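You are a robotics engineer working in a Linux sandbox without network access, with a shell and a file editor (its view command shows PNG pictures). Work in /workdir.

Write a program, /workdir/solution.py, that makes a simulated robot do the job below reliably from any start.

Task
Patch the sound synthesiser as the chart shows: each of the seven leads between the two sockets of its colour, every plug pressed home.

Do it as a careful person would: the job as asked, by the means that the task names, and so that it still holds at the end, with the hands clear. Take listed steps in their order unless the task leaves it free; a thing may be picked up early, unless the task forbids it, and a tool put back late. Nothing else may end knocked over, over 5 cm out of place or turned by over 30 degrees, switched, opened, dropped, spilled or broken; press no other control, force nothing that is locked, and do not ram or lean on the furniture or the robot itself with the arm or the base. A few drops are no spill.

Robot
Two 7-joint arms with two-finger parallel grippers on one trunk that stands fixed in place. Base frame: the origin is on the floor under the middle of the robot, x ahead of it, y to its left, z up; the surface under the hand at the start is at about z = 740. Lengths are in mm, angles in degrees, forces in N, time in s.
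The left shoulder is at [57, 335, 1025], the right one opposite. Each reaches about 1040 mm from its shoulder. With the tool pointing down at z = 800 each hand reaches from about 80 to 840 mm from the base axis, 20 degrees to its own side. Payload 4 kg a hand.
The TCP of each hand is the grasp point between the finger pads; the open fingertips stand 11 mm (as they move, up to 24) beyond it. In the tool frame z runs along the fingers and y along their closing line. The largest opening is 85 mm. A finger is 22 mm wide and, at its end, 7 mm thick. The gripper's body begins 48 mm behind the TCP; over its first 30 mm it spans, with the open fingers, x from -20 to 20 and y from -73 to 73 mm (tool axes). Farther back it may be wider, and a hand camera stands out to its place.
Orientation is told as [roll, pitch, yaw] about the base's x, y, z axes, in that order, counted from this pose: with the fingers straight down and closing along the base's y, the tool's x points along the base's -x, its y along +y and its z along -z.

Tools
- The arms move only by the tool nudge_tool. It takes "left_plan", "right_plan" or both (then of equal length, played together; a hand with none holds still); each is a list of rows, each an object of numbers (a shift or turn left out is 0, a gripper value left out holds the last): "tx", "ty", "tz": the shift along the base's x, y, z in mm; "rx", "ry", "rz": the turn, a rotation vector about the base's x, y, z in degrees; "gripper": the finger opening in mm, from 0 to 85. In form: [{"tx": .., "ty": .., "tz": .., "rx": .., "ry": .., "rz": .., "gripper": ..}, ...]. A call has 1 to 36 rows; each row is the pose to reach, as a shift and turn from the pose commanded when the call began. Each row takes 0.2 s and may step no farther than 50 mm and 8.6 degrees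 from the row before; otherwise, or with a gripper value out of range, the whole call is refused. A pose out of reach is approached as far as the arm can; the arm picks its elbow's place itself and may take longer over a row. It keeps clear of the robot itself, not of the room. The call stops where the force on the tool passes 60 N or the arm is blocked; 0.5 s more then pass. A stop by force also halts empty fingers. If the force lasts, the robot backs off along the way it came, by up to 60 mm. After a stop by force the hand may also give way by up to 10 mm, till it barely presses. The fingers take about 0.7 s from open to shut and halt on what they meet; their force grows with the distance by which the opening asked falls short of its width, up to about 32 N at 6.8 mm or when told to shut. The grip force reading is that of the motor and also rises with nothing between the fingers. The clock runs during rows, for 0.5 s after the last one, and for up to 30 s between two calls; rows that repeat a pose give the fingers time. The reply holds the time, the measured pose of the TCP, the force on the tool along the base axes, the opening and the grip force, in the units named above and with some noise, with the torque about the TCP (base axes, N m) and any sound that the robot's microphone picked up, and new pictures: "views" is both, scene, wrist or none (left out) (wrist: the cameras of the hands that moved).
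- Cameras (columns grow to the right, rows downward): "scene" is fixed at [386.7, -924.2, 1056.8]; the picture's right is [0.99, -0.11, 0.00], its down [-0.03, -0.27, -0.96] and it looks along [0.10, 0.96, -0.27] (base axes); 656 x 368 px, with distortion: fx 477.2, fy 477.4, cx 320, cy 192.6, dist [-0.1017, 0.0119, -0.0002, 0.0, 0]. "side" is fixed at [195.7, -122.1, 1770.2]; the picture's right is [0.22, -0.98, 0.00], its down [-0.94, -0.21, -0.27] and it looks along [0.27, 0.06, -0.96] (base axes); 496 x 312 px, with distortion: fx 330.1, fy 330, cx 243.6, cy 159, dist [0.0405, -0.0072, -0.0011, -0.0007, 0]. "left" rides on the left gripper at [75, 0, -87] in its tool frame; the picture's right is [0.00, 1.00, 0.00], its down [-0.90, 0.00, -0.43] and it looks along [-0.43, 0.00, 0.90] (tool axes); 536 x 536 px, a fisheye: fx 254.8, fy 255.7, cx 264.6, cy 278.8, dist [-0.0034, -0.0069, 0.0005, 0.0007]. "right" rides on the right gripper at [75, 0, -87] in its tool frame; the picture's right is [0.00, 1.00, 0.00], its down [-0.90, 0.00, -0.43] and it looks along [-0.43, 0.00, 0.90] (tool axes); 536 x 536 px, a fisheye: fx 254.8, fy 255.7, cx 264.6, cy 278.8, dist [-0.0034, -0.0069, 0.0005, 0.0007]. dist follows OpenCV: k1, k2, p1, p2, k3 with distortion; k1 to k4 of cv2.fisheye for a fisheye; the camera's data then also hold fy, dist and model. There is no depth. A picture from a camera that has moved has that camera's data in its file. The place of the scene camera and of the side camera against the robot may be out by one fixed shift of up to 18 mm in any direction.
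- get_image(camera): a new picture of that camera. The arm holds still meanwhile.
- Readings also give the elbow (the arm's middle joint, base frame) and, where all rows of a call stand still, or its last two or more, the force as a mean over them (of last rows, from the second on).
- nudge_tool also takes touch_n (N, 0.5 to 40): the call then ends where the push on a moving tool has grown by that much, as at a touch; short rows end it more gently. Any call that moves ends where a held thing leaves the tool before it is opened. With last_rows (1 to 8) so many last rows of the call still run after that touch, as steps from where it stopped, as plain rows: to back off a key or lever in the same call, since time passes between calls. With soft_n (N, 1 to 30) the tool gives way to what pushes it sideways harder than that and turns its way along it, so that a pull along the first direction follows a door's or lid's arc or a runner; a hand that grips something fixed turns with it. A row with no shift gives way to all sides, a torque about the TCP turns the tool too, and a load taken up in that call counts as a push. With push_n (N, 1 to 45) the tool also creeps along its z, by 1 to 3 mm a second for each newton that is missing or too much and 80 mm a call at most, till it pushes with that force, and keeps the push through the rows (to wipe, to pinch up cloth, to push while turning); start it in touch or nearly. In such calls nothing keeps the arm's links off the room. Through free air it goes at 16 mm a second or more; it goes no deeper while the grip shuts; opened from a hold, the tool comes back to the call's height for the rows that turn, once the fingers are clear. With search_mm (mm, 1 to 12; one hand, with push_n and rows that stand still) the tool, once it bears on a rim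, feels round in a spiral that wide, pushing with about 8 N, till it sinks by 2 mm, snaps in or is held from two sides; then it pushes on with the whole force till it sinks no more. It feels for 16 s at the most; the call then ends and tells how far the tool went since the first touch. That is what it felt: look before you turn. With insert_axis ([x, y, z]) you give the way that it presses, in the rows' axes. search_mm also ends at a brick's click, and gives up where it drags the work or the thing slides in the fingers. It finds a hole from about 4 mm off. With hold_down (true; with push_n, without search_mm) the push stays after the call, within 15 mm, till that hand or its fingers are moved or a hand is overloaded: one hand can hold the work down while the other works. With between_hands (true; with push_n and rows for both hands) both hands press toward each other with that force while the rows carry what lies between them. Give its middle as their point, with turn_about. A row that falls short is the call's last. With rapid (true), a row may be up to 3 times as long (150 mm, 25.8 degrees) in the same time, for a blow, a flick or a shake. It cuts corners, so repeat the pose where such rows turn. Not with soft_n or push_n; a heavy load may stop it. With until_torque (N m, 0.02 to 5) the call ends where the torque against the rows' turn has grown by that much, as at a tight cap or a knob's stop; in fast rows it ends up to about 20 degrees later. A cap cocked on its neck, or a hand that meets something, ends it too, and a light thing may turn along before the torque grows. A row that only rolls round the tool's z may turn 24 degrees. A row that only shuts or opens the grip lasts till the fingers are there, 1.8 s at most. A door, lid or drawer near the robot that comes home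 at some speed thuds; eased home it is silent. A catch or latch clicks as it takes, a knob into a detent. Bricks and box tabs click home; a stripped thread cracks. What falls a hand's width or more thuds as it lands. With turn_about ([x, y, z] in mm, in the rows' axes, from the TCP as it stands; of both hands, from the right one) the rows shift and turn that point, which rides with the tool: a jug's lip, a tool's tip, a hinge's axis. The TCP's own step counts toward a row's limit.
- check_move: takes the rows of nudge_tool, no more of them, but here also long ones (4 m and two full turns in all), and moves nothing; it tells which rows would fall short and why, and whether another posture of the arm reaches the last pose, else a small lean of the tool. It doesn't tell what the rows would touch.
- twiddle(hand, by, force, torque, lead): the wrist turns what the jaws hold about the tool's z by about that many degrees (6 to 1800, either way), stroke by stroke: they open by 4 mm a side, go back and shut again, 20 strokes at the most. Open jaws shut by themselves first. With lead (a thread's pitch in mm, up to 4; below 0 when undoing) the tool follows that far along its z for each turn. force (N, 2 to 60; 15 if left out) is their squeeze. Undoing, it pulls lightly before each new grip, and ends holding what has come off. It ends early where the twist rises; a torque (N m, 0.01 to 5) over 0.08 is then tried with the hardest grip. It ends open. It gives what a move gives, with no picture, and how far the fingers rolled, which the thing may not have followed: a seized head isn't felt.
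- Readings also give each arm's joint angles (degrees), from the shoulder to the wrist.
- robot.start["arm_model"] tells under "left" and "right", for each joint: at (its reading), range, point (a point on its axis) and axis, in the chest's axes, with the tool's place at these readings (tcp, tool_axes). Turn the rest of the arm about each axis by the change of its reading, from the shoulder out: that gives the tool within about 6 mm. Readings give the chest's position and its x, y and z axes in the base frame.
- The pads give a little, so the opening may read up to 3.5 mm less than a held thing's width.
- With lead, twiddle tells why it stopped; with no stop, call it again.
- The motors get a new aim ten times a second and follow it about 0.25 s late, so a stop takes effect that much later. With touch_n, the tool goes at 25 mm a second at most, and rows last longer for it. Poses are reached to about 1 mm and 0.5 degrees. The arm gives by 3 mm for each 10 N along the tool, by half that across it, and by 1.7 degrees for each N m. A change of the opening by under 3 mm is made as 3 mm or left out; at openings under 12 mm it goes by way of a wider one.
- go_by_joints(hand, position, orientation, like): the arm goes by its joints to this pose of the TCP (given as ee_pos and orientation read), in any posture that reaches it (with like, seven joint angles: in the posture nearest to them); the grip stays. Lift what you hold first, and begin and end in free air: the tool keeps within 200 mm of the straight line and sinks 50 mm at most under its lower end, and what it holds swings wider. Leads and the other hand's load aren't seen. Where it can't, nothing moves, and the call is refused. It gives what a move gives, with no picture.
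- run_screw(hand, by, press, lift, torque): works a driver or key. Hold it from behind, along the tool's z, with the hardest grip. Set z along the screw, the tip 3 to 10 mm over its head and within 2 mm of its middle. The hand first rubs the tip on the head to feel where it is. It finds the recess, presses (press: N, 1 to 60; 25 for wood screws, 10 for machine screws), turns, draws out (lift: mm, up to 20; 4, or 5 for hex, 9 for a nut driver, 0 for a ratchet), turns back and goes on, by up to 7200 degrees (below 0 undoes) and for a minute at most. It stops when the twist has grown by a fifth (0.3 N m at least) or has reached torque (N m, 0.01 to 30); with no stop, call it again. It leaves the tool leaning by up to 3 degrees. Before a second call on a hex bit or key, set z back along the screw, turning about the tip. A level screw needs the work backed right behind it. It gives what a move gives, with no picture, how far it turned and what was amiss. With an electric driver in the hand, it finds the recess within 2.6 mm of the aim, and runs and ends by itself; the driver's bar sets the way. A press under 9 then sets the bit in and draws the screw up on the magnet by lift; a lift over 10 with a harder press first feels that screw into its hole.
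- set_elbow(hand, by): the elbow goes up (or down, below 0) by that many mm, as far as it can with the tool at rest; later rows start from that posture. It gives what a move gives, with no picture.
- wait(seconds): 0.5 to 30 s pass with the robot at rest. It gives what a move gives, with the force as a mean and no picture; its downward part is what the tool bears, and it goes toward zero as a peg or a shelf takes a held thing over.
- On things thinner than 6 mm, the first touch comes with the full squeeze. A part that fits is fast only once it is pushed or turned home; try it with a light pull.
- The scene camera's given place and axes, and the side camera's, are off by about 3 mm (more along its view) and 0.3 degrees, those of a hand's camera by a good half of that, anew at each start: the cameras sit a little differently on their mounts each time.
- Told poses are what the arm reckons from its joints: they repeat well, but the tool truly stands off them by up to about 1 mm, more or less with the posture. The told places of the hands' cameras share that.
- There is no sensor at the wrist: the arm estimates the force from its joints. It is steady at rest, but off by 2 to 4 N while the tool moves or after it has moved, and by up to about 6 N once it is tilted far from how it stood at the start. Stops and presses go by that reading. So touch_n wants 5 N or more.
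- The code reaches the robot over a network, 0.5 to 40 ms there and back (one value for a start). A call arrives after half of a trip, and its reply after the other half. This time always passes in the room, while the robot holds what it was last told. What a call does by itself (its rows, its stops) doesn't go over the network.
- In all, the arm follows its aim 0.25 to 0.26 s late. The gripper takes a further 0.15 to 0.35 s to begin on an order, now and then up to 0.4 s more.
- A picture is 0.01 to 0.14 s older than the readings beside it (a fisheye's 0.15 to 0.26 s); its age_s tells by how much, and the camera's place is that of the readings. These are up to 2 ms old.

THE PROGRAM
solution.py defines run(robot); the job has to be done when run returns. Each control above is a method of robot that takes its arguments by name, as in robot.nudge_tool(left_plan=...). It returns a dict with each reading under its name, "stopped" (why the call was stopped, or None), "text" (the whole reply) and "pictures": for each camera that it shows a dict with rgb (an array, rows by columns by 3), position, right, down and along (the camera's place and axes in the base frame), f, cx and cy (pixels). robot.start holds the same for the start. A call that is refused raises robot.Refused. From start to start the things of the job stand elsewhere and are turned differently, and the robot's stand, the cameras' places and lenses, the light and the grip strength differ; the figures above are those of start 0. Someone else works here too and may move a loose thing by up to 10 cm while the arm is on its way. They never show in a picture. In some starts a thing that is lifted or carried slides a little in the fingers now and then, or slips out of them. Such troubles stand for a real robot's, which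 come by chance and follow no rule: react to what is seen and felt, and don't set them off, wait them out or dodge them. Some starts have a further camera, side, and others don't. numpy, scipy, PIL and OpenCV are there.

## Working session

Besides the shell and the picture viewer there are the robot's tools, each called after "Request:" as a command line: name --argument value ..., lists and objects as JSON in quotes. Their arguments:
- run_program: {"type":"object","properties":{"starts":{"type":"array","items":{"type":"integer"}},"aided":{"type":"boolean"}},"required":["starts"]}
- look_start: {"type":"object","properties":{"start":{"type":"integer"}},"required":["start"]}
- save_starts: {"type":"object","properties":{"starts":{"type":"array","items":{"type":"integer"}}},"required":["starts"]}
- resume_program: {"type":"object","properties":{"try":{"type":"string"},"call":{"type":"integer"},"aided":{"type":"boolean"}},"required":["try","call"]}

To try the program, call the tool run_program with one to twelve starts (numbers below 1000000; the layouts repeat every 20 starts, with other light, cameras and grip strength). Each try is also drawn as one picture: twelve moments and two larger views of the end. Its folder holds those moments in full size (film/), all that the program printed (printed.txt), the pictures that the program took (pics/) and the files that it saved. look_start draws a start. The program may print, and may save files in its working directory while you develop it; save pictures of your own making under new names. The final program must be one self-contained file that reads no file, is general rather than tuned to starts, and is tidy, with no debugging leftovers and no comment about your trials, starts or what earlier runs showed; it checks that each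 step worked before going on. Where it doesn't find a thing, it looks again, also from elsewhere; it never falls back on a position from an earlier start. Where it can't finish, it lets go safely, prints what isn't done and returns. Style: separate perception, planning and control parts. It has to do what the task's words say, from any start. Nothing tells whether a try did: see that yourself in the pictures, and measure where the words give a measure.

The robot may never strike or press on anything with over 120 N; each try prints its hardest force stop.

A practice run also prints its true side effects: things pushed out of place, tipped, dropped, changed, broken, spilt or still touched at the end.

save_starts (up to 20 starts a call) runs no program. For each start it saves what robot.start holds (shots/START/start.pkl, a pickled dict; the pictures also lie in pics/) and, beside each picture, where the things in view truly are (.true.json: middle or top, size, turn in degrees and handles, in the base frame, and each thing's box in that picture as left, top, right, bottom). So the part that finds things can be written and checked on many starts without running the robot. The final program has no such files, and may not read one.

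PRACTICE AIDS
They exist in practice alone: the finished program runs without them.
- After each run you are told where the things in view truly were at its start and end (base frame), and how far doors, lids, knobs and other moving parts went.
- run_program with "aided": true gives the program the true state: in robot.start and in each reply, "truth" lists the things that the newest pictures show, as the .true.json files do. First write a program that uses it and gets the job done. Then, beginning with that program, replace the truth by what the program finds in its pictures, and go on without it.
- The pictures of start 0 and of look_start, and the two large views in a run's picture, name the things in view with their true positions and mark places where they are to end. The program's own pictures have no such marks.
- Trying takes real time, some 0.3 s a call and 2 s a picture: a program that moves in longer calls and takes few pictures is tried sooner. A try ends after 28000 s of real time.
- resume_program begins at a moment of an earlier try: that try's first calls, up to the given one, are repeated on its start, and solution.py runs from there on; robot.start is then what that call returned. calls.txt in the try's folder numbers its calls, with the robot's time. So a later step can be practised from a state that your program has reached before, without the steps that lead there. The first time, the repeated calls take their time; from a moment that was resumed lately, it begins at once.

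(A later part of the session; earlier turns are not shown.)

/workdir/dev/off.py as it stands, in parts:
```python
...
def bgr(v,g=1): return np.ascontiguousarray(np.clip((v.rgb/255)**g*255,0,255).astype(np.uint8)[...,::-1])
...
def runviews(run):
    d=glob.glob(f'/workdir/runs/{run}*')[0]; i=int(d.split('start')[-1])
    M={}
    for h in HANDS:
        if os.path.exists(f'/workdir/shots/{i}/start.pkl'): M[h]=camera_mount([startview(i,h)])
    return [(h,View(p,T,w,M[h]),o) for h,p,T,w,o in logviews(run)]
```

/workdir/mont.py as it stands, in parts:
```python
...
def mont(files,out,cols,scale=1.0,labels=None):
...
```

View /workdir/v/a.png

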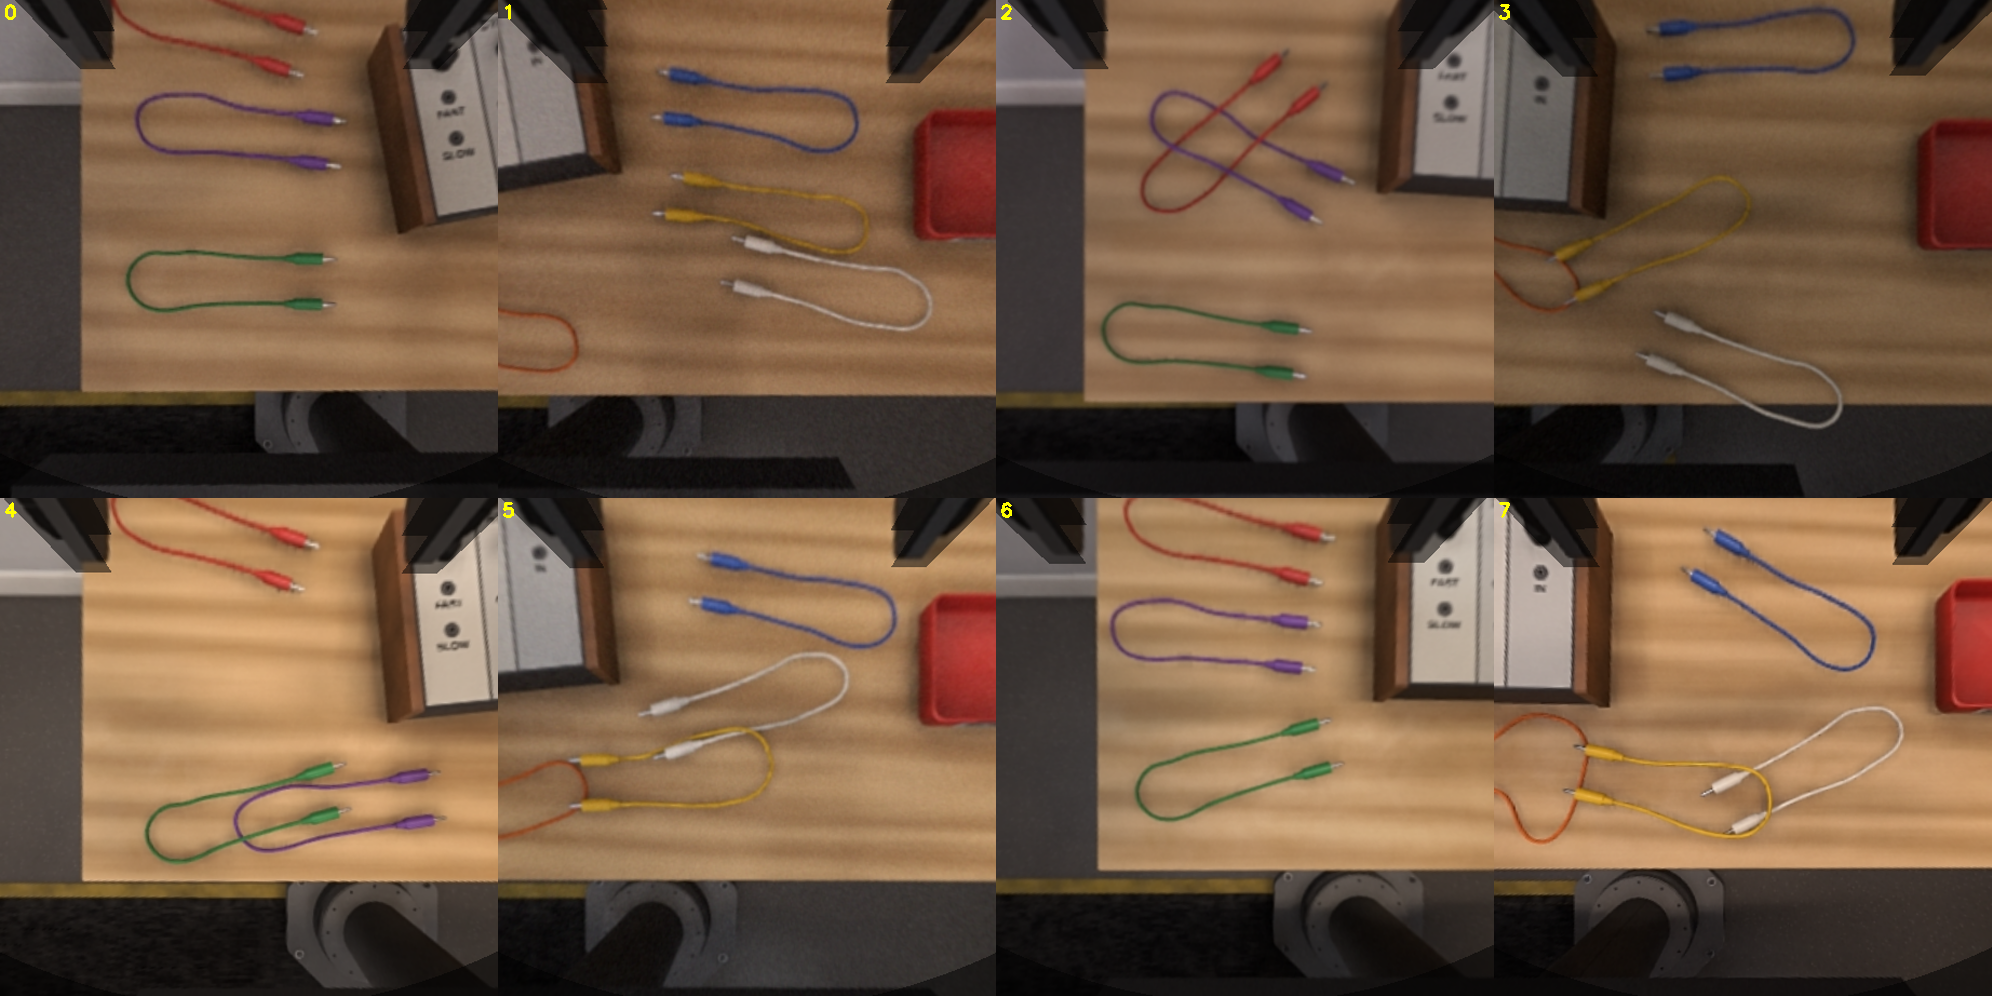

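View /workdir/v/b.png

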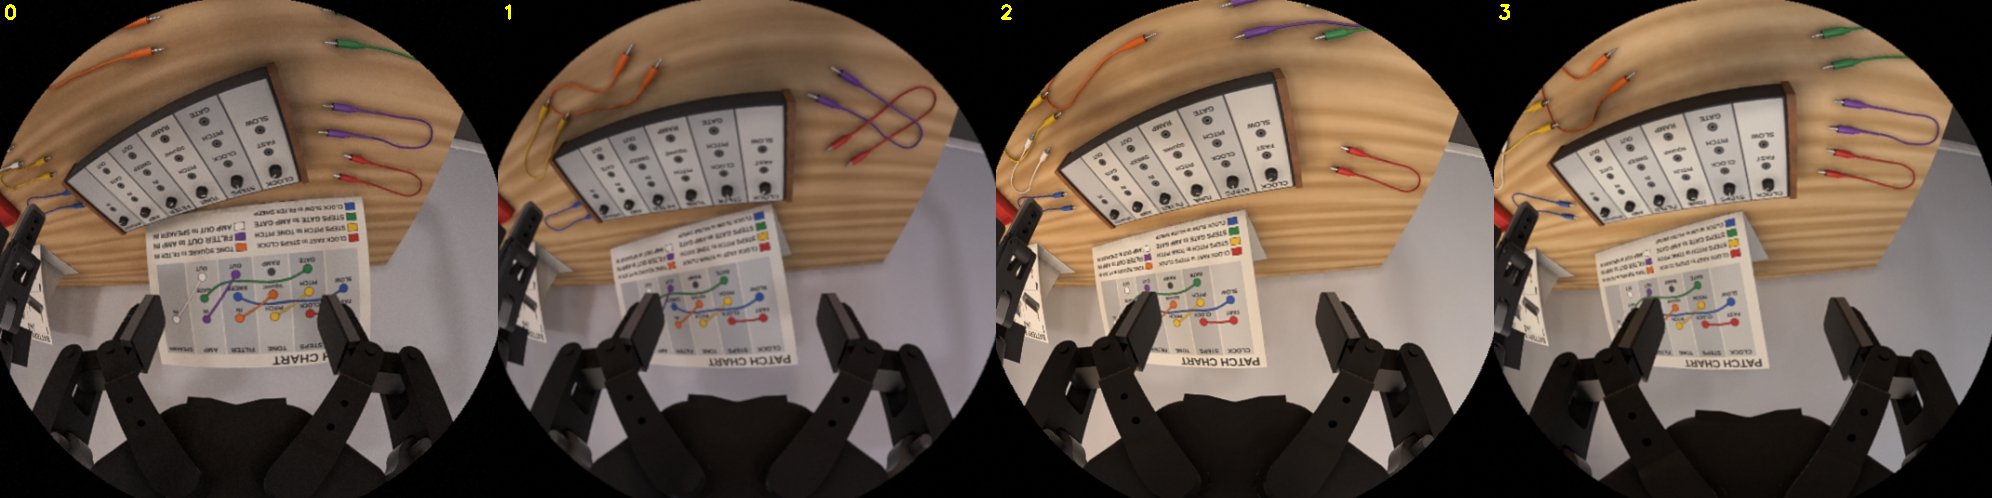

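```bash
cd /workdir; ls; ls src dev runs; cat src/a_head.py src/b_view.py src/c_panel.py
```

```text
dev
mont.py
pics
pv.py
runs
shots
solution.py
src
start0
t.py
t2.py
v
dev:
base.py
cam.py
e1.py
e2.py
e3.py
e4.py
e5.py
e6.py
kin.py
off.py
off40.npy

runs:
002_start0
003_start0
004_start0
005_start0
006_start0
007_start1
007_start2
007_start4
007_start5
007_start7
007_start8

src:
a_head.py
b_view.py
c_panel.py
"""Patch a desktop synthesiser as its chart shows.

One hand lifts a lead by a plug, the other takes the plug that hangs from it, and each hand
presses its plug into the socket that the chart names. Lengths are in mm, angles in degrees.

Parts: geometry, perception, planning, control, and the job itself.
"""
import itertools
from dataclasses import dataclass, field

import cv2
import numpy as np
from scipy import ndimage, optimize
from scipy.spatial.transform import Rotation

# ======================================================================================
# Geometry
# ======================================================================================

X, Y, Z = np.eye(3)
TOOL_DOWN = np.diag([-1.0, 1.0, -1.0])
HANDS = ("left", "right")
SIDE = {"left": 1.0, "right": -1.0}
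OTHER = {"left": "right", "right": "left"}

TABLE_Z = 740.0
PANEL_HEIGHT = 45.0
COLUMN_PITCH, ROW_PITCH = 54.0, 34.0
SOCKETS = [(c, r) for c, rows in enumerate((2, 3, 3, 3, 3, 1)) for r in range(rows)]
CASE_FRONT, CASE_BACK, CASE_HALF_WIDTH = -62.0, 100.0, 175.0

PIN, BARREL, RELIEF = 14.0, 26.0, 8.0
PIN_RADIUS, BARREL_RADIUS, CORD_RADIUS = 1.75, 5.5, 1.9
CORD_LENGTH = 300.0

FINGER_TIP, FINGER_HALF_WIDTH = 24.0, 11.0
CAMERA_IN_TOOL = np.array([75.0, 0.0, -87.0])


def unit(v):
    v = np.asarray(v, float)
    return v / np.maximum(np.linalg.norm(v, axis=-1, keepdims=True), 1e-9)


def turn(axis, degrees):
    return Rotation.from_rotvec(unit(axis) * np.radians(degrees)).as_matrix()


def heading(degrees):
    return np.array([np.cos(np.radians(degrees)), np.sin(np.radians(degrees)), 0.0])


def bearing(v):
    return float(np.degrees(np.arctan2(v[1], v[0])))


def wrap(degrees):
    return (degrees + 180.0) % 360.0 - 180.0


def angle_between(a, b):
    return float(np.degrees(np.arccos(np.clip(unit(a) @ unit(b), -1.0, 1.0))))


def attitude(yaw, pitch):
    """Tool axes: pitch below 0 points the fingers along the yaw, with the camera underneath."""
    return turn(Z, yaw) @ turn(Y, pitch) @ TOOL_DOWN


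@dataclass
class Pose:
    p: np.ndarray
    R: np.ndarray

    def world(self, local):
        return self.p + np.asarray(local, float) @ self.R.T

    def local(self, world):
        return (np.asarray(world, float) - self.p) @ self.R

    def shifted(self, by):
        return Pose(self.p + np.asarray(by, float), self.R)

    def backed(self, distance):
        return self.shifted(-distance * self.R[:, 2])

    def blend(self, other, share):
        spin = Rotation.from_matrix(other.R @ self.R.T).as_rotvec()
        return Pose(self.p + share * (other.p - self.p),
                    Rotation.from_rotvec(share * spin).as_matrix() @ self.R)

    def gap(self, other):
        """Distance and angle to another pose."""
        return (float(np.linalg.norm(other.p - self.p)),
                float(np.degrees(Rotation.from_matrix(other.R @ self.R.T).magnitude())))


def placing(local, world, R):
    """The tool pose with axes R that puts a point of the tool on a point of the room."""
    return Pose(np.asarray(world, float) - R @ np.asarray(local, float), R)


def socket_place(socket):
    """A socket (column, row) in the panel's frame: x towards the knobs, y to the left."""
    return np.array([ROW_PITCH * (1 - socket[1]), COLUMN_PITCH * (2.5 - socket[0]), 0.0])


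@dataclass
class Plug:
    """A plug by its shoulder (where the pin leaves the barrel) and the way its pin points."""
    shoulder: np.ndarray
    axis: np.ndarray
    score: float = 0.0

    def at(self, behind):
        return self.shoulder - behind * self.axis

    @property
    def tip(self):
        return self.at(-PIN)

    @property
    def middle(self):
        return self.at(BARREL / 2)

    def seen_from(self, pose):
        return Plug(pose.local(self.shoulder), self.axis @ pose.R, self.score)

    def carried_by(self, pose):
        return Plug(pose.world(self.shoulder), pose.R @ self.axis, self.score)


# ======================================================================================
# Perception: cameras
# ======================================================================================

FIELD_OF_VIEW = 58.0


class View:
    """A picture from a hand's fisheye camera, with the pose of the tool that carried it."""

    def __init__(self, picture, tool, opening, mount=CAMERA_IN_TOOL):
        self.rgb = np.asarray(picture["rgb"], np.float32)
        self.tool, self.opening = tool, opening
        self.position = tool.world(mount)
        u, _, vt = np.linalg.svd(np.array([picture["right"], picture["down"], picture["along"]], float))
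        self.axes = u @ vt
        self.focal = np.array([picture["f"], picture.get("fy", picture["f"])], float)
        self.centre = np.array([picture["cx"], picture["cy"]], float)
        self.dist = np.asarray(picture.get("dist", np.zeros(4)), float)
        self.log = np.log(cv2.GaussianBlur(self.rgb, (0, 0), 0.6) + 6.0)
        self.light = self.log.mean(axis=2)

    def _bend(self, angle):
        k, a = self.dist, angle * angle
        return 1 + a * (k[0] + a * (k[1] + a * (k[2] + a * k[3])))

    def project(self, points):
        q = (np.asarray(points, float) - self.position) @ self.axes.T
        radius = np.maximum(np.hypot(q[..., 0], q[..., 1]), 1e-9)
        angle = np.minimum(np.arctan2(radius, q[..., 2]), 1.5)
        return q[..., :2] * (angle * self._bend(angle) / radius)[..., None] * self.focal + self.centre

    def ray(self, pixels):
        flat = (np.asarray(pixels, float) - self.centre) / self.focal
        bent = np.maximum(np.linalg.norm(flat, axis=-1), 1e-9)
        angle = bent
        for _ in range(5):
            angle = bent / self._bend(angle)
        q = np.concatenate([flat * (np.sin(angle) / bent)[..., None], np.cos(angle)[..., None]], axis=-1)
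        return q @ self.axes

    def on_level(self, pixels, z):
        ray = self.ray(pixels)
        return self.position + ray * ((z - self.position[2]) / np.minimum(ray[..., 2], -1e-3))[..., None]

    def sample(self, image, points):
        return pick(image, self.project(points))

    def in_field(self, points):
        return unit(np.asarray(points, float) - self.position) @ self.axes[2] > np.cos(np.radians(FIELD_OF_VIEW))

    def behind_gripper(self, points):
        """Whether the line of sight to each point runs into the camera's own gripper."""
        eye = self.tool.local(self.position)
        way = self.tool.local(points) - eye
        half = self.opening / 2
        tip = finger_tip(self.opening)
        hidden = np.zeros(way.shape[:-1], bool)
        for x in (19.0, 11.0, 0.0, -11.0):
            share = (x - eye[0]) / np.minimum(way[..., 0], -1e-6)
            y, z = np.abs(eye[1] + share * way[..., 1]), eye[2] + share * way[..., 2]
            pad = (z < tip + 1) & (y > half - 0.5) & (y < half + 10 + 0.12 * (tip - z)) & (x < 12)
            links = (z < tip - 34) & (y > np.interp(z, [-50, tip - 40], [3, half - 1])) \
                & (y < np.interp(z, [-70, tip - 34], [80, half + 30]))
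            hidden |= (share < 1) & (pad | links | ((z < -44) & (y < 80)))
        return hidden

    def sees(self, points):
        return self.in_field(points) & ~self.behind_gripper(points)


def finger_tip(opening):
    """How far the fingertips stand beyond the TCP."""
    return float(np.interp(opening, [0, 12, 25, 40, 55, 70, 85], [24.0, 24.0, 23.5, 22.0, 19.6, 16.0, 11.0]))


def pick(image, pixels):
    """Bilinear samples of an image at pixel positions of any shape."""
    flat = np.asarray(pixels, np.float32).reshape(-1, 2)
    count, width = len(flat), 4096
    padded = np.zeros((-(-count // width) * width, 2), np.float32) if count > width else flat
    if count > width:
        padded[:count] = flat
    grid = padded.reshape(-1, min(width, len(padded)), 2)
    values = cv2.remap(image, grid, None, cv2.INTER_LINEAR, borderMode=cv2.BORDER_REPLICATE)
    return values.reshape((-1,) + image.shape[2:])[:count].reshape(np.shape(pixels)[:-1] + image.shape[2:])


def level_grid(centre, half_x, half_y, step, z):
    """Points of a level rectangle; rows run along x and columns along y."""
    xs = centre[0] + np.arange(-half_x, half_x + step / 2, step)
    ys = centre[1] + np.arange(-half_y, half_y + step / 2, step)
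    gx, gy = np.meshgrid(xs, ys, indexing="ij")
    return np.stack([gx, gy, np.full_like(gx, z)], axis=-1)


def climb(score, start, steps, rounds=4, shrink=0.5):
    """Maximise a score that takes many parameter rows at once, by a shrinking pattern search."""
    best, steps = np.array(start, float), np.array(steps, float)
    if len(best) <= 4:
        pattern = np.array(list(itertools.product((0, -1, 1), repeat=len(best))), float)
    else:
        every = np.array(list(itertools.product((0, -1, 1), repeat=len(best))), float)
        pattern = every[np.abs(every).sum(axis=1) <= 3]
    value = 0.0
    for _ in range(rounds):
        for _ in range(12):
            trials = best + pattern * steps
            values = score(trials)
            winner = int(np.argmax(values))
            best, value = trials[winner], float(values[winner])
            if winner == 0:
                break
        steps = steps * shrink
    return best, value


PAD_OUTLINE = np.array([[9.0, 50.76, 1.0], [9.0, 50.76, 10.8], [9.0, 42.5, 10.8],
                        [-10.33, 42.5, 10.7], [-10.33, 42.5, -12.0]])


def camera_mount(views):
    """Where the camera truly sits on its gripper, from the outline of the wide open fingertips."""
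    shares = np.linspace(0.2, 0.8, 7)[:, None]
    points, ahead = [], []
    for a, b in zip(PAD_OUTLINE[:-1], PAD_OUTLINE[1:]):
        points.append(a + shares * (b - a))
        ahead.append(points[-1] + unit(b - a))
    mirror = np.array([1.0, -1.0, 1.0])
    points, ahead = np.vstack(points), np.vstack(ahead)
    points, ahead = np.vstack([points, points * mirror]), np.vstack([ahead, ahead * mirror])
    outward = np.repeat([1.0, -1.0], len(points) // 2)[:, None]

    def contrast(offsets):
        total = np.zeros(len(offsets))
        for view in views:
            here = view.project(view.tool.world(points - offsets[:, None]))
            along = unit(view.project(view.tool.world(ahead - offsets[:, None])) - here)
            normal = outward * np.stack([-along[..., 1], along[..., 0]], axis=-1)
            grey = view.rgb.mean(axis=2)
            outside, inside = pick(grey, here + 0.9 * normal), pick(grey, here - 0.9 * normal)
            level = pick(grey, here + 3.0 * normal) + 10.0
            total += np.clip((outside - inside) / np.maximum(level, outside + 10.0), -0.1, 0.6).mean(axis=1)
        return total / len(views) - 0.0002 * (offsets ** 2).sum(axis=1)

    coarse = np.array(list(itertools.product(*[np.arange(-span, span + 0.1, 0.8) for span in (4.8, 4.8, 8.0)])))
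    offset, _ = climb(contrast, coarse[np.argmax(contrast(coarse))], [0.4] * 3)
    return views[0].tool.local(views[0].position) + offset


# ======================================================================================
# Perception: the panel
# ======================================================================================

def _panel_marks():
    """Dark points of the panel's print, each with two light points beside it."""
    dark, beside = [], []
    for socket in SOCKETS:
        for degrees in range(0, 360, 30):
            way = heading(degrees)
            dark.append(socket_place(socket) + 4.7 * way)
            beside.append([socket_place(socket) + 7.3 * way] * 2)
    for y in COLUMN_PITCH * np.arange(-2, 3):
        for x in np.arange(-52.0, 60.0, 6.0):
            dark.append([x, y, 0.0])
            beside.append([[x, y - 2.4, 0.0], [x, y + 2.4, 0.0]])
    return np.array(dark), np.array(beside)


PANEL_DARK, PANEL_BESIDE = _panel_marks()


def panel_pose(x, y, z, yaw):
    return Pose(np.array([x, y, z], float), turn(Z, yaw))


def _panel_template(step):
    """The panel's dark print as seen from above, with a margin."""
    grid = level_grid((0.0, 0.0), 66.0, 168.0, 0.5, 0.0)
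    dark = np.zeros(grid.shape[:2], np.float32)
    for socket in SOCKETS:
        dark[np.linalg.norm(grid - socket_place(socket), axis=-1) < 6.0] = 1.0
    for y in COLUMN_PITCH * np.arange(-2, 3):
        dark[(np.abs(grid[..., 1] - y) < 1.0) & (grid[..., 0] > -60.0)] = 1.0
    for column in range(6):
        knob = socket_place((column, 1)) + 64.0 * X
        dark[np.linalg.norm(grid - knob, axis=-1) < 9.0] = 1.0
    dark[(np.abs(grid[..., 1]) > 161.0) | ((grid[..., 0] < -58.5) & (grid[..., 0] > -62.0))] = 1.0
    size = (int(168.0 / step) * 2 + 1, int(66.0 / step) * 2 + 1)
    return _band(-cv2.resize(dark, size, interpolation=cv2.INTER_AREA), step)


def _band(image, step):
    return cv2.GaussianBlur(image, (0, 0), 2.2 / step) - cv2.GaussianBlur(image, (0, 0), 8.0 / step)


def search_panel(view, around, reach, yaws):
    """Likely poses of the panel within reach of a point, the best match first."""
    step = 2.0
    template = _panel_template(step)
    grid = level_grid((0.0, 0.0), reach + 66.0, reach + 168.0, step, 0.0)
    found = []
    for yaw in yaws:
        frame = panel_pose(around[0], around[1], TABLE_Z + PANEL_HEIGHT, yaw)
        points = frame.world(grid)
        seen = cv2.erode(view.sees(points).astype(np.uint8), np.ones((5, 5), np.uint8))
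        image = np.clip(_band(view.sample(view.light, points), step), -0.3, 0.2) * seen
        match = cv2.matchTemplate(image, template, cv2.TM_CCORR)
        energy = cv2.matchTemplate(image ** 2, np.ones_like(template), cv2.TM_CCORR)
        match /= np.sqrt((energy + 0.001 * template.size) * (template ** 2).sum())
        i, j = np.unravel_index(np.argmax(match), match.shape)
        found.append((float(match[i, j]), Pose(frame.world([i * step - reach, j * step - reach, 0.0]), frame.R)))
    return [pose for _, pose in sorted(found, key=lambda item: -item[0])[:3]]


def _print_contrast(view, params, dark, beside):
    """For rows of (x, y, z, yaw): how much darker each printed mark is than what lies beside it."""
    cos, sin = np.cos(np.radians(params[:, 3:])), np.sin(np.radians(params[:, 3:]))

    def light(marks):
        points = np.stack([params[:, :1] + cos * marks[:, 0] - sin * marks[:, 1],
                           params[:, 1:2] + sin * marks[:, 0] + cos * marks[:, 1],
                           params[:, 2:3] + marks[:, 2]], axis=-1)
        return view.sample(view.light, points)

    return np.tanh((0.5 * (light(beside[:, 0]) + light(beside[:, 1])) - light(dark)) / 0.7)


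def fit_panel(view, guess, slack=3.0):
    """The panel's pose as this view has it, and how well its print matches (0 to 1)."""
    points = guess.world(PANEL_DARK)
    sight = points - view.position
    pixels_per_mm = view.focal[0] * np.abs(unit(sight)[:, 2]) / np.linalg.norm(sight, axis=1)
    usable = view.sees(points) & (pixels_per_mm > 0.3)
    if usable.sum() < 40:
        return guess, 0.0
    dark, beside = PANEL_DARK[usable], PANEL_BESIDE[usable]

    def score(params):
        return _print_contrast(view, params, dark, beside).mean(axis=1)

    start = np.r_[guess.p, bearing(guess.R[:, 0])]
    shifts = np.arange(-slack, slack + 0.1, 1.0)
    trials = start + np.array(list(itertools.product(shifts, shifts, (-1.5, 0, 1.5), (-0.7, 0, 0.7))))
    best, _ = climb(score, trials[np.argmax(score(trials))], [0.8, 0.8, 0.6, 0.4], rounds=5, shrink=0.6)
    matched = _print_contrast(view, best[None], dark, beside)[0]
    return panel_pose(*best), float((matched > 0.12).mean())


def find_panel(view, around, reach, yaws):
    fits = [fit_panel(view, guess) for guess in search_panel(view, around, reach, yaws)]
    return max(fits, key=lambda fit: fit[1])
```

```bash
cd /workdir; cat dev/off.py dev/base.py dev/kin.py; cat mont.py pv.py
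```

```text
import pickle,glob,json,time,sys,os
sys.path.insert(0,'/workdir')
from mont import mont
for _f in sorted(glob.glob('/workdir/src/*.py')): exec(compile(open(_f).read(),_f,'exec'))
np.set_printoptions(precision=2,suppress=True,linewidth=200)
def tpose(o,h): return Pose(np.array(o[h+'_ee_pos'],float),Rotation.from_euler('xyz',o[h+'_orientation'],degrees=True).as_matrix()@TOOL_DOWN)
def startview(i,h,mount=CAMERA_IN_TOOL):
    s=pickle.load(open(f'/workdir/shots/{i}/start.pkl','rb')); return View(s['pictures'][h],tpose(s,h),s[h+'_width'],mount)
def logviews(run):
    log=pickle.load(open(glob.glob(f'/workdir/runs/{run}*')[0]+'/log.pkl','rb')); last=None; out=[]
    for n,k,o in log:
        if 'left_ee_pos' in o: last=o
        for h,p in o.get('pictures',{}).items():
            if h in HANDS and last: out.append((h,p,tpose(last,h),last[h+'_width'],last))
    return out
def bgr(v,g=1): return np.ascontiguousarray(np.clip((v.rgb/255)**g*255,0,255).astype(np.uint8)[...,::-1])
def dots(im,uv,s=1,col=(0,0,255),r=1):
    for u in np.reshape(uv,(-1,2)): cv2.circle(im,tuple(int(a) for a in np.round(((u+.5)*s-.5)*8)),r*8,col,-1,cv2.LINE_AA,3)
def runviews(run):
    d=glob.glob(f'/workdir/runs/{run}*')[0]; i=int(d.split('start')[-1])
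    M={}
    for h in HANDS:
        if os.path.exists(f'/workdir/shots/{i}/start.pkl'): M[h]=camera_mount([startview(i,h)])
    return [(h,View(p,T,w,M[h]),o) for h,p,T,w,o in logviews(run)]
import numpy as np, cv2, pickle, time, math
from scipy.spatial.transform import Rotation as Rot
R0=np.diag([-1.,1.,-1.])
def rot(axis,deg):
    a=np.asarray(axis,float); return Rot.from_rotvec(a/np.linalg.norm(a)*np.radians(deg)).as_matrix()
def from_rpy(o): return Rot.from_euler('xyz',o,degrees=True).as_matrix()@R0
def to_rpy(R): return Rot.from_matrix(R@R0.T).as_euler('xyz',degrees=True)
X,Y,Z=np.eye(3)
class Bot:
    def __init__(s,robot):
        s.r=robot; s.last=robot.start; s.n=0; s.log=[]
    def pose(s,h): return np.array(s.last[h+'_ee_pos'],float),from_rpy(s.last[h+'_orientation'])
    def rows(s,h,p,R,step=40,turn=7.5,n=None):
        p0,Rc=s.pose(h); d=np.asarray(p,float)-p0; w=Rot.from_matrix(R@Rc.T).as_rotvec(degrees=True)
        n=n or max(1,int(np.ceil(max(np.linalg.norm(d)/step,np.linalg.norm(w)/turn))))
        return [dict(zip(('tx','ty','tz','rx','ry','rz'),map(float,np.r_[d,w]*(i+1)/n))) for i in range(n)]
    def call(s,name,**k):
        t=time.time(); o=getattr(s.r,name)(**k); s.n+=1
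        if 'left_ee_pos' in o: s.last=o
        o2={a:b for a,b in o.items()}
        s.log.append((name,k,o2))
        return o
    def move(s,h,p,R,grip=None,step=40,turn=7.5,show=False,**k):
        rows=s.rows(h,p,R,step,turn)
        if len(rows)>36:
            s.call('nudge_tool',**{h+'_plan':rows[:30]}); return s.move(h,p,R,grip,step,turn,show,**k)
        if grip is not None:
            for r in rows: r['gripper']=grip
        o=s.call('nudge_tool',**{h+'_plan':rows},**k)
        q,Rq=s.pose(h)
        print(s.n,'t',o['time'],h,'pos',q,'err',np.round(q-p,1),round(np.degrees(Rot.from_matrix(Rq@R.T).magnitude()),1),'F',o[h+'_contact_force'],'w',o[h+'_width'],o[h+'_grasp_force'],'J',o[h+'_joint angles'],o['stopped'] or '')
        if show: print(o['text'])
        return o
    def grip(s,h,w):
        o=s.call('nudge_tool',**{h+'_plan':[{'gripper':w}]}); print(s.n,'grip',o['time'],o[h+'_width'],o[h+'_grasp_force'],o[h+'_contact_force'],o['stopped']); return o
    def pic(s,c):
        o=s.call('get_image',camera=c); return o['pictures'][c]
    def save(s): pickle.dump(s.log,open('log.pkl','wb'))
def truth(b,name,cam='scene'):
    o=b.call('get_image',camera=cam); t=[(x['centre'],x['yaw'],x['tilt']) for x in o.get('truth',[]) if x['name']==name]; print('truth',t); return t
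class Arm:
    def __init__(s,model,chest):
        s.at=np.radians(model['at']); s.lim=np.radians(model['range']); s.pt=np.array(model['point'])+chest
        s.ax=np.array(model['axis']); s.ax/=np.linalg.norm(s.ax,axis=1)[:,None]
        s.tcp=np.array(model['tcp'])+chest; s.R=np.array(model['tool_axes']).T
    def fk(s,q):
        Rs=Rot.from_rotvec(s.ax*(q-s.at)[:,None]).as_matrix(); R=np.eye(3); t=np.zeros(3); P=[];A=[]
        for i in range(7):
            P.append(R@s.pt[i]+t); A.append(R@s.ax[i]); t=t+R@(s.pt[i]-Rs[i]@s.pt[i]); R=R@Rs[i]
        return R@s.tcp+t,R@s.R,np.array(P),np.array(A)
    def ik(s,p,R,q,it=60):
        q=q.copy()
        for _ in range(it):
            pp,RR,P,A=s.fk(q); e=np.r_[(p-pp)/300,Rot.from_matrix(R@RR.T).as_rotvec()]
            if np.linalg.norm(e)<1e-3: break
            J=np.r_[np.cross(A,pp-P).T/300,A.T]
            e*=min(1,0.3/np.linalg.norm(e))
            q=np.clip(q+J.T@np.linalg.solve(J@J.T+1e-3*np.eye(6),e),s.lim[:,0],s.lim[:,1])
        return q,np.linalg.norm(e)
    def track(s,q,p,R):
        p0,Rc=s.fk(q)[:2]; w=Rot.from_matrix(R@Rc.T).as_rotvec(); n=int(max(np.linalg.norm(p-p0)/40,np.linalg.norm(w)/0.13))+1; worst=0
        for i in range(1,n+1):
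            q,e=s.ik(p0+(p-p0)*i/n,Rot.from_rotvec(w*i/n).as_matrix()@Rc,q); worst=max(worst,e)
        return q,worst
def tool(z,x):
    z=np.array(z,float);z/=np.linalg.norm(z);x=np.array(x,float);x-=z*(x@z);x/=np.linalg.norm(x);return np.c_[x,np.cross(z,x),z]
def hdg(d): return np.array([np.cos(np.radians(d)),np.sin(np.radians(d)),0])
def ypr(yaw,pitch): return rot(Z,yaw)@rot(Y,pitch)@R0
import sys,cv2,numpy as np
def mont(files,out,cols,scale=1.0,labels=None):
    ims=[cv2.imread(f) if isinstance(f,str) else f for f in files]
    ims=[cv2.resize(i,None,fx=scale,fy=scale,interpolation=cv2.INTER_CUBIC if scale>1 else cv2.INTER_AREA) for i in ims]
    h=max(i.shape[0] for i in ims);w=max(i.shape[1] for i in ims)
    rows=(len(ims)+cols-1)//cols
    M=np.zeros((rows*h,cols*w,3),np.uint8)
    for k,i in enumerate(ims):
        r,c=divmod(k,cols);M[r*h:r*h+i.shape[0],c*w:c*w+i.shape[1]]=i
        cv2.putText(M,str(labels[k] if labels else k),(c*w+4,r*h+18),0,0.6,(0,255,255),2)
    cv2.imwrite(out,M)
import sys,glob
from mont import *
d=sorted(glob.glob('runs/*'))[-1] if sys.argv[1]=='-' else glob.glob('runs/'+sys.argv[1]+'*')[0]
f=[x for x in sorted(glob.glob(d+'/pics/*.png')) if not x.split('/')[-1].startswith('000')]
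sel=sys.argv[2] if len(sys.argv)>2 else ':'
f=eval('f['+sel+']')
L=lambda fs:[x.split('/')[-1][:-4] for x in fs]
a=[x for x in f if 'scene' in x or 'side' in x]; b=[x for x in f if x not in a]
if a: mont(a,'v/a.png',min(3,len(a)),1,L(a))
if b: mont(b,'v/b.png',min(4,len(b)),0.93,L(b))
print(d,len(a),len(b))
```

```bash
cd /workdir; cat dev/e6.py; echo ------; cat dev/e3.py; echo -----; cat dev/e4.py; echo ----; cat dev/e5.py; ls shots/0 shots/0/pics; cat shots/0/pics/000_left.true.json | head -60
```

```text
def both(b,L,R_,grip=None):
    n=max(len(b.rows('left',*L,step=48,turn=8.3)),len(b.rows('right',*R_,step=48,turn=8.3)))
    return b.call('nudge_tool',left_plan=b.rows('left',*L,n=n),right_plan=b.rows('right',*R_,n=n))
def run(robot):
    b=Bot(robot); s=robot.start
    try:
        v=View(s['pictures']['right'],Pose(*b.pose('right')),85); v=View(s['pictures']['right'],Pose(*b.pose('right')),85,camera_mount([v]))
        P,q=find_panel(v,(520,-50),200,np.arange(-30,31,2.5)); c=P.p
        both(b,(c+[-70,300,190],R0),(c+[-70,-300,190],R0)); b.pic('left'); b.pic('right')
        both(b,(c+[130,300,230],R0),(c+[130,-300,230],R0)); b.pic('left'); b.pic('right')
        both(b,(c+[-50,120,220],ypr(-10,-35)),(c+[-90,-100,150],R0)); b.pic('left'); b.pic('right')
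    finally: b.save()
------
def run(robot):
    b=Bot(robot)
    try:
        b.move('right',[520,-300,1100],b.pose('right')[1])
        b.move('right',[440,-80,1080],ypr(25,-35))
        b.call('wait',seconds=2); t=truth(b,'blue plug'); b.pic('right')
        c=np.array(min(t,key=lambda x:x[0][2])[0])
        R=ypr(-45,-35); g=c+[0,0,-10+17]   # shoulder is 10 below the centre
        p=g-R@np.array([-4,0,19])
        b.move('left',p-R[:,2]*110,R,grip=50); b.pic('left')
        b.move('left',p-R[:,2]*55,R); b.pic('left'); t=truth(b,'blue plug')
        c=np.array(min(t,key=lambda x:x[0][2])[0]); g=c+[0,0,-10+17]; p=g-R@np.array([-4,0,19])
        b.move('left',p,R,step=15); b.pic('left');truth(b,'blue plug')
        b.grip('left',0); b.pic('left');truth(b,'blue plug')
        b.move('left',[470,70,930],ypr(-40,-35))
        b.move('right',[470,-70,930],ypr(40,-35)); b.pic('left');b.pic('right');truth(b,'blue plug')
    finally: b.save()
-----
def brief(o,h):
    print('   ',o['time'],o[h+'_ee_pos'],o[h+'_orientation'],o[h+'_contact_force'],o[h+'_width'],o['stopped'],{k:v for k,v in o.items() if not k.startswith(('left_','right_','chest','text','truth','pictures','time','stopped','right joints','left joints'))})
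def run(robot):
    b=Bot(robot)
    try:
        pl,Rl=b.pose('left'); tl=Rl.T@(np.array([480,61,888])-pl)
        pr,Rr=b.pose('right'); tr=Rr.T@(np.array([483,-59,888])-pr); print(tl,tr)
        S=np.array([566.5,64.5,785]); R=ypr(-15,-35)
        b.move('right',[530,-120,900],ypr(30,-35))
        b.move('left',S+[0,0,8]-R@tl,R); b.pic('left'); truth(b,'blue plug')
        o=b.move('left',S+[0,0,-6]-R@tl,R,step=2,touch_n=5); brief(o,'left'); b.pic('left')
        o=b.call('nudge_tool',left_plan=[{}]*3,push_n=20,search_mm=4,insert_axis=[0,0,-1]); brief(o,'left'); print(o['text'][:300]); b.pic('left'); b.pic('right'); truth(b,'blue plug')
    finally: b.save()
----
def brief(o,h):
    print('   ',o['time'],o[h+'_ee_pos'],o[h+'_orientation'],o[h+'_contact_force'],o[h+'_width'],(o['stopped'] or '')[:60],{k:v for k,v in o.items() if not k.startswith(('left_','right_','chest','text','truth','pictures','time','stopped','right joints','left joints'))},o.get(h+'_mean force'))
def run(robot):
    b=Bot(robot)
    try:
        tl=ypr(-15,-35).T@(np.array([567,65,788])-[553.6,69,833.7])
        S=np.array([563.1,66,785]); R=ypr(-15,-35); F=hdg(-15); L=hdg(75)
        b.move('right',[530,-120,900],ypr(30,-35))
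        b.move('left',S+[0,0,8]-R@tl,R); b.pic('left')
        for f,l,t in [(0,0,0),(1,0,0),(2,0,0),(3,0,0),(-1,0,0),(-2,0,0),(-3,0,0),(0,1,0),(0,2,0),(0,-1,0),(0,-2,0)]:
            R=ypr(-15,-35+t); P=S+f*F+l*L-R@tl
            b.call('nudge_tool',left_plan=b.rows('left',P+[0,0,3],R)*2)
            p0=b.pose('left')[0]
            o=b.call('nudge_tool',left_plan=b.rows('left',P+[0,0,-7],R,n=3),touch_n=6)
            p=b.pose('left')[0]; print(f,l,t,'start',np.round([(p0-P)@F+f,(p0-P)@L+l],1),'end',np.round([(p-P)@F+f,(p-P)@L+l,(p-P)[2]],1),o['left_contact_force'],bool(o['stopped']),o.get('heard'),o['time'])
            b.call('nudge_tool',left_plan=b.rows('left',np.r_[p[:2],P[2]+3],R,n=1))
        truth(b,'blue plug'); b.pic('left')
    finally: b.save()
shots/0:
pics
start.pkl

shots/0/pics:
000_left.json
000_left.png
000_left.true.json
000_right.json
000_right.png
000_right.true.json
000_scene.json
000_scene.png
000_scene.true.json
000_side.json
000_side.png
000_side.true.json
{"time_s": 0.0, "things": [{"name": "red patch lead", "centre": [713.0, 309.0, 742.0], "corners": [[670.0, 239.0, 745.0], [710.0, 227.0, 745.0], [750.0, 363.0, 742.0], [716.0, 371.0, 742.0]], "top_z": 745.0, "box": [277, 328, 340, 358]}, {"name": "red plug", "centre": [663.0, 217.0, 746.0], "size": [11.0, 11.0, 48.0], "yaw": 163.0, "tilt": 90, "foot_top_z": [740.0, 751.0], "box": [262, 323, 283, 331]}, {"name": "red plug", "centre": [703.0, 205.0, 746.0], "size": [11.0, 11.0, 48.0], "yaw": -17.0, "tilt": 90, "foot_top_z": [740.0, 751.0], "box": [256, 338, 277, 346]}, {"name": "yellow patch lead", "centre": [485.0, -284.0, 742.0], "corners": [[420.0, -235.0, 745.0], [513.0, -344.0, 742.0], [538.0, -318.0, 742.0], [453.0, -209.0, 745.0]], "top_z": 745.0, "box": [47, 223, 78, 275]}, {"name": "yellow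 plug", "centre": [406.0, -216.0, 746.0], "size": [11.0, 11.0, 48.0], "yaw": -142.0, "tilt": 90, "foot_top_z": [740.0, 751.0], "box": [65, 210, 76, 226]}, {"name": "yellow plug", "centre": [439.0, -191.0, 746.0], "size": [11.0, 11.0, 48.0], "yaw": -142.0, "tilt": 90, "foot_top_z": [740.0, 751.0], "box": [76, 224, 87, 240]}, {"name": "green patch lead", "centre": [504.0, 291.0, 742.0], "corners": [[448.0, 232.0, 745.0], [485.0, 212.0, 745.0], [548.0, 337.0, 742.0], [514.0, 353.0, 742.0]], "top_z": 745.0, "box": [271, 227, 345, 279]}, {"name": "green plug", "centre": [437.0, 211.0, 746.0], "size": [11.0, 11.0, 48.0], "yaw": -28.0, "tilt": 90, "foot_top_z": [740.0, 751.0], "box": [259, 214, 284, 228]}, {"name": "green plug", "centre": [474.0, 191.0, 746.0], "size": [11.0, 11.0, 48.0], "yaw": -29.0, "tilt": 90, "foot_top_z": [740.0, 751.0], "box": [248, 234, 272, 249]}, {"name": "blue patch lead", "centre": [586.0, -404.0, 742.0], "corners": [[549.0, -453.0, 742.0], [587.0, -465.0, 742.0], [630.0, -335.0, 745.0], [590.0, -322.0, 745.0]], "top_z": 745.0, "box": [28, 276, 62, 306]}, {"name": "blue plug", "centre": [597.0, -300.0, 746.0], "size": [11.0, 11.0, 48.0], "yaw": -18.0, "tilt": 90, "foot_top_z": [740.0, 751.0], "box": [60, 291, 70, 299]}, {"name": "blue plug", "centre": [637.0, -313.0, 746.0], "size": [11.0, 11.0, 48.0], "yaw": -18.0, "tilt": 90, "foot_top_z": [740.0, 751.0], "box": [62, 305, 75, 312]}, {"name": "orange patch lead", "centre": [368.0, -31.0, 742.0], "corners": [[331.0, -85.0, 741.0], [366.0, -94.0, 742.0], [416.0, 35.0, 745.0], [377.0, 51.0, 745.0]], "top_z": 745.0, "box": [105, 161, 182, 219]}, {"name": "orange plug", "centre": [386.0, 72.0, 746.0], "size": [11.0, 11.0, 48.0], "yaw": -22.0, "tilt": 90, "foot_top_z": [740.0, 751.0], "box": [178, 186, 204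, 201]}, {"name": "orange plug", "centre": [425.0, 56.0, 746.0], "size": [11.0, 11.0, 48.0], "yaw": -22.0, "tilt": 90, "foot_top_z": [740.0, 751.0], "box": [171, 209, 197, 222]}, {"name": "purple patch lead", "centre": [587.0, 324.0, 742.0], "corners": [[547.0, 253.0, 745.0], [588.0, 243.0, 745.0], [617.0, 383.0, 742.0], [582.0, 387.0, 742.0]], "top_z": 745.0, "box": [287, 277, 356, 310]}]}
```

View /workdir/start0/pics/000_side.png

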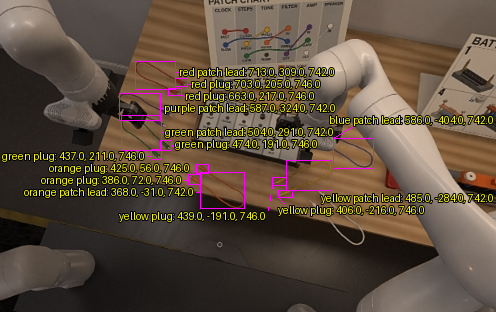

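View /workdir/start0/pics/000_scene.png

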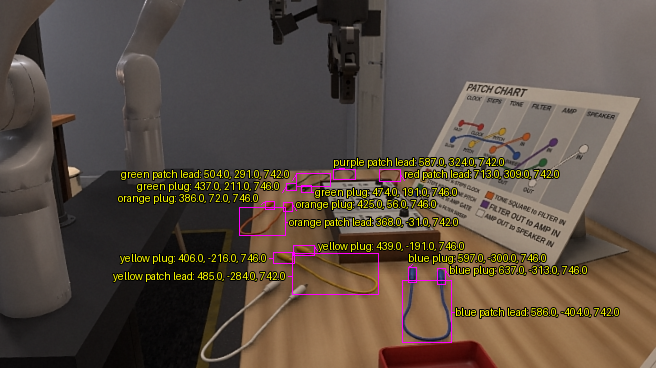

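```bash
cd /workdir; cat > t.py <<'E'
exec(open('dev/off.py').read())
ims=[]
for r in ('007_start1','007_start2'):
    V=runviews(r)
    ims+= [bgr(V[k][1]) for k in (0,1,5)]
mont(ims,'v/a.png',3,1)
E
python3 t.py
```

```text
(no output)
```

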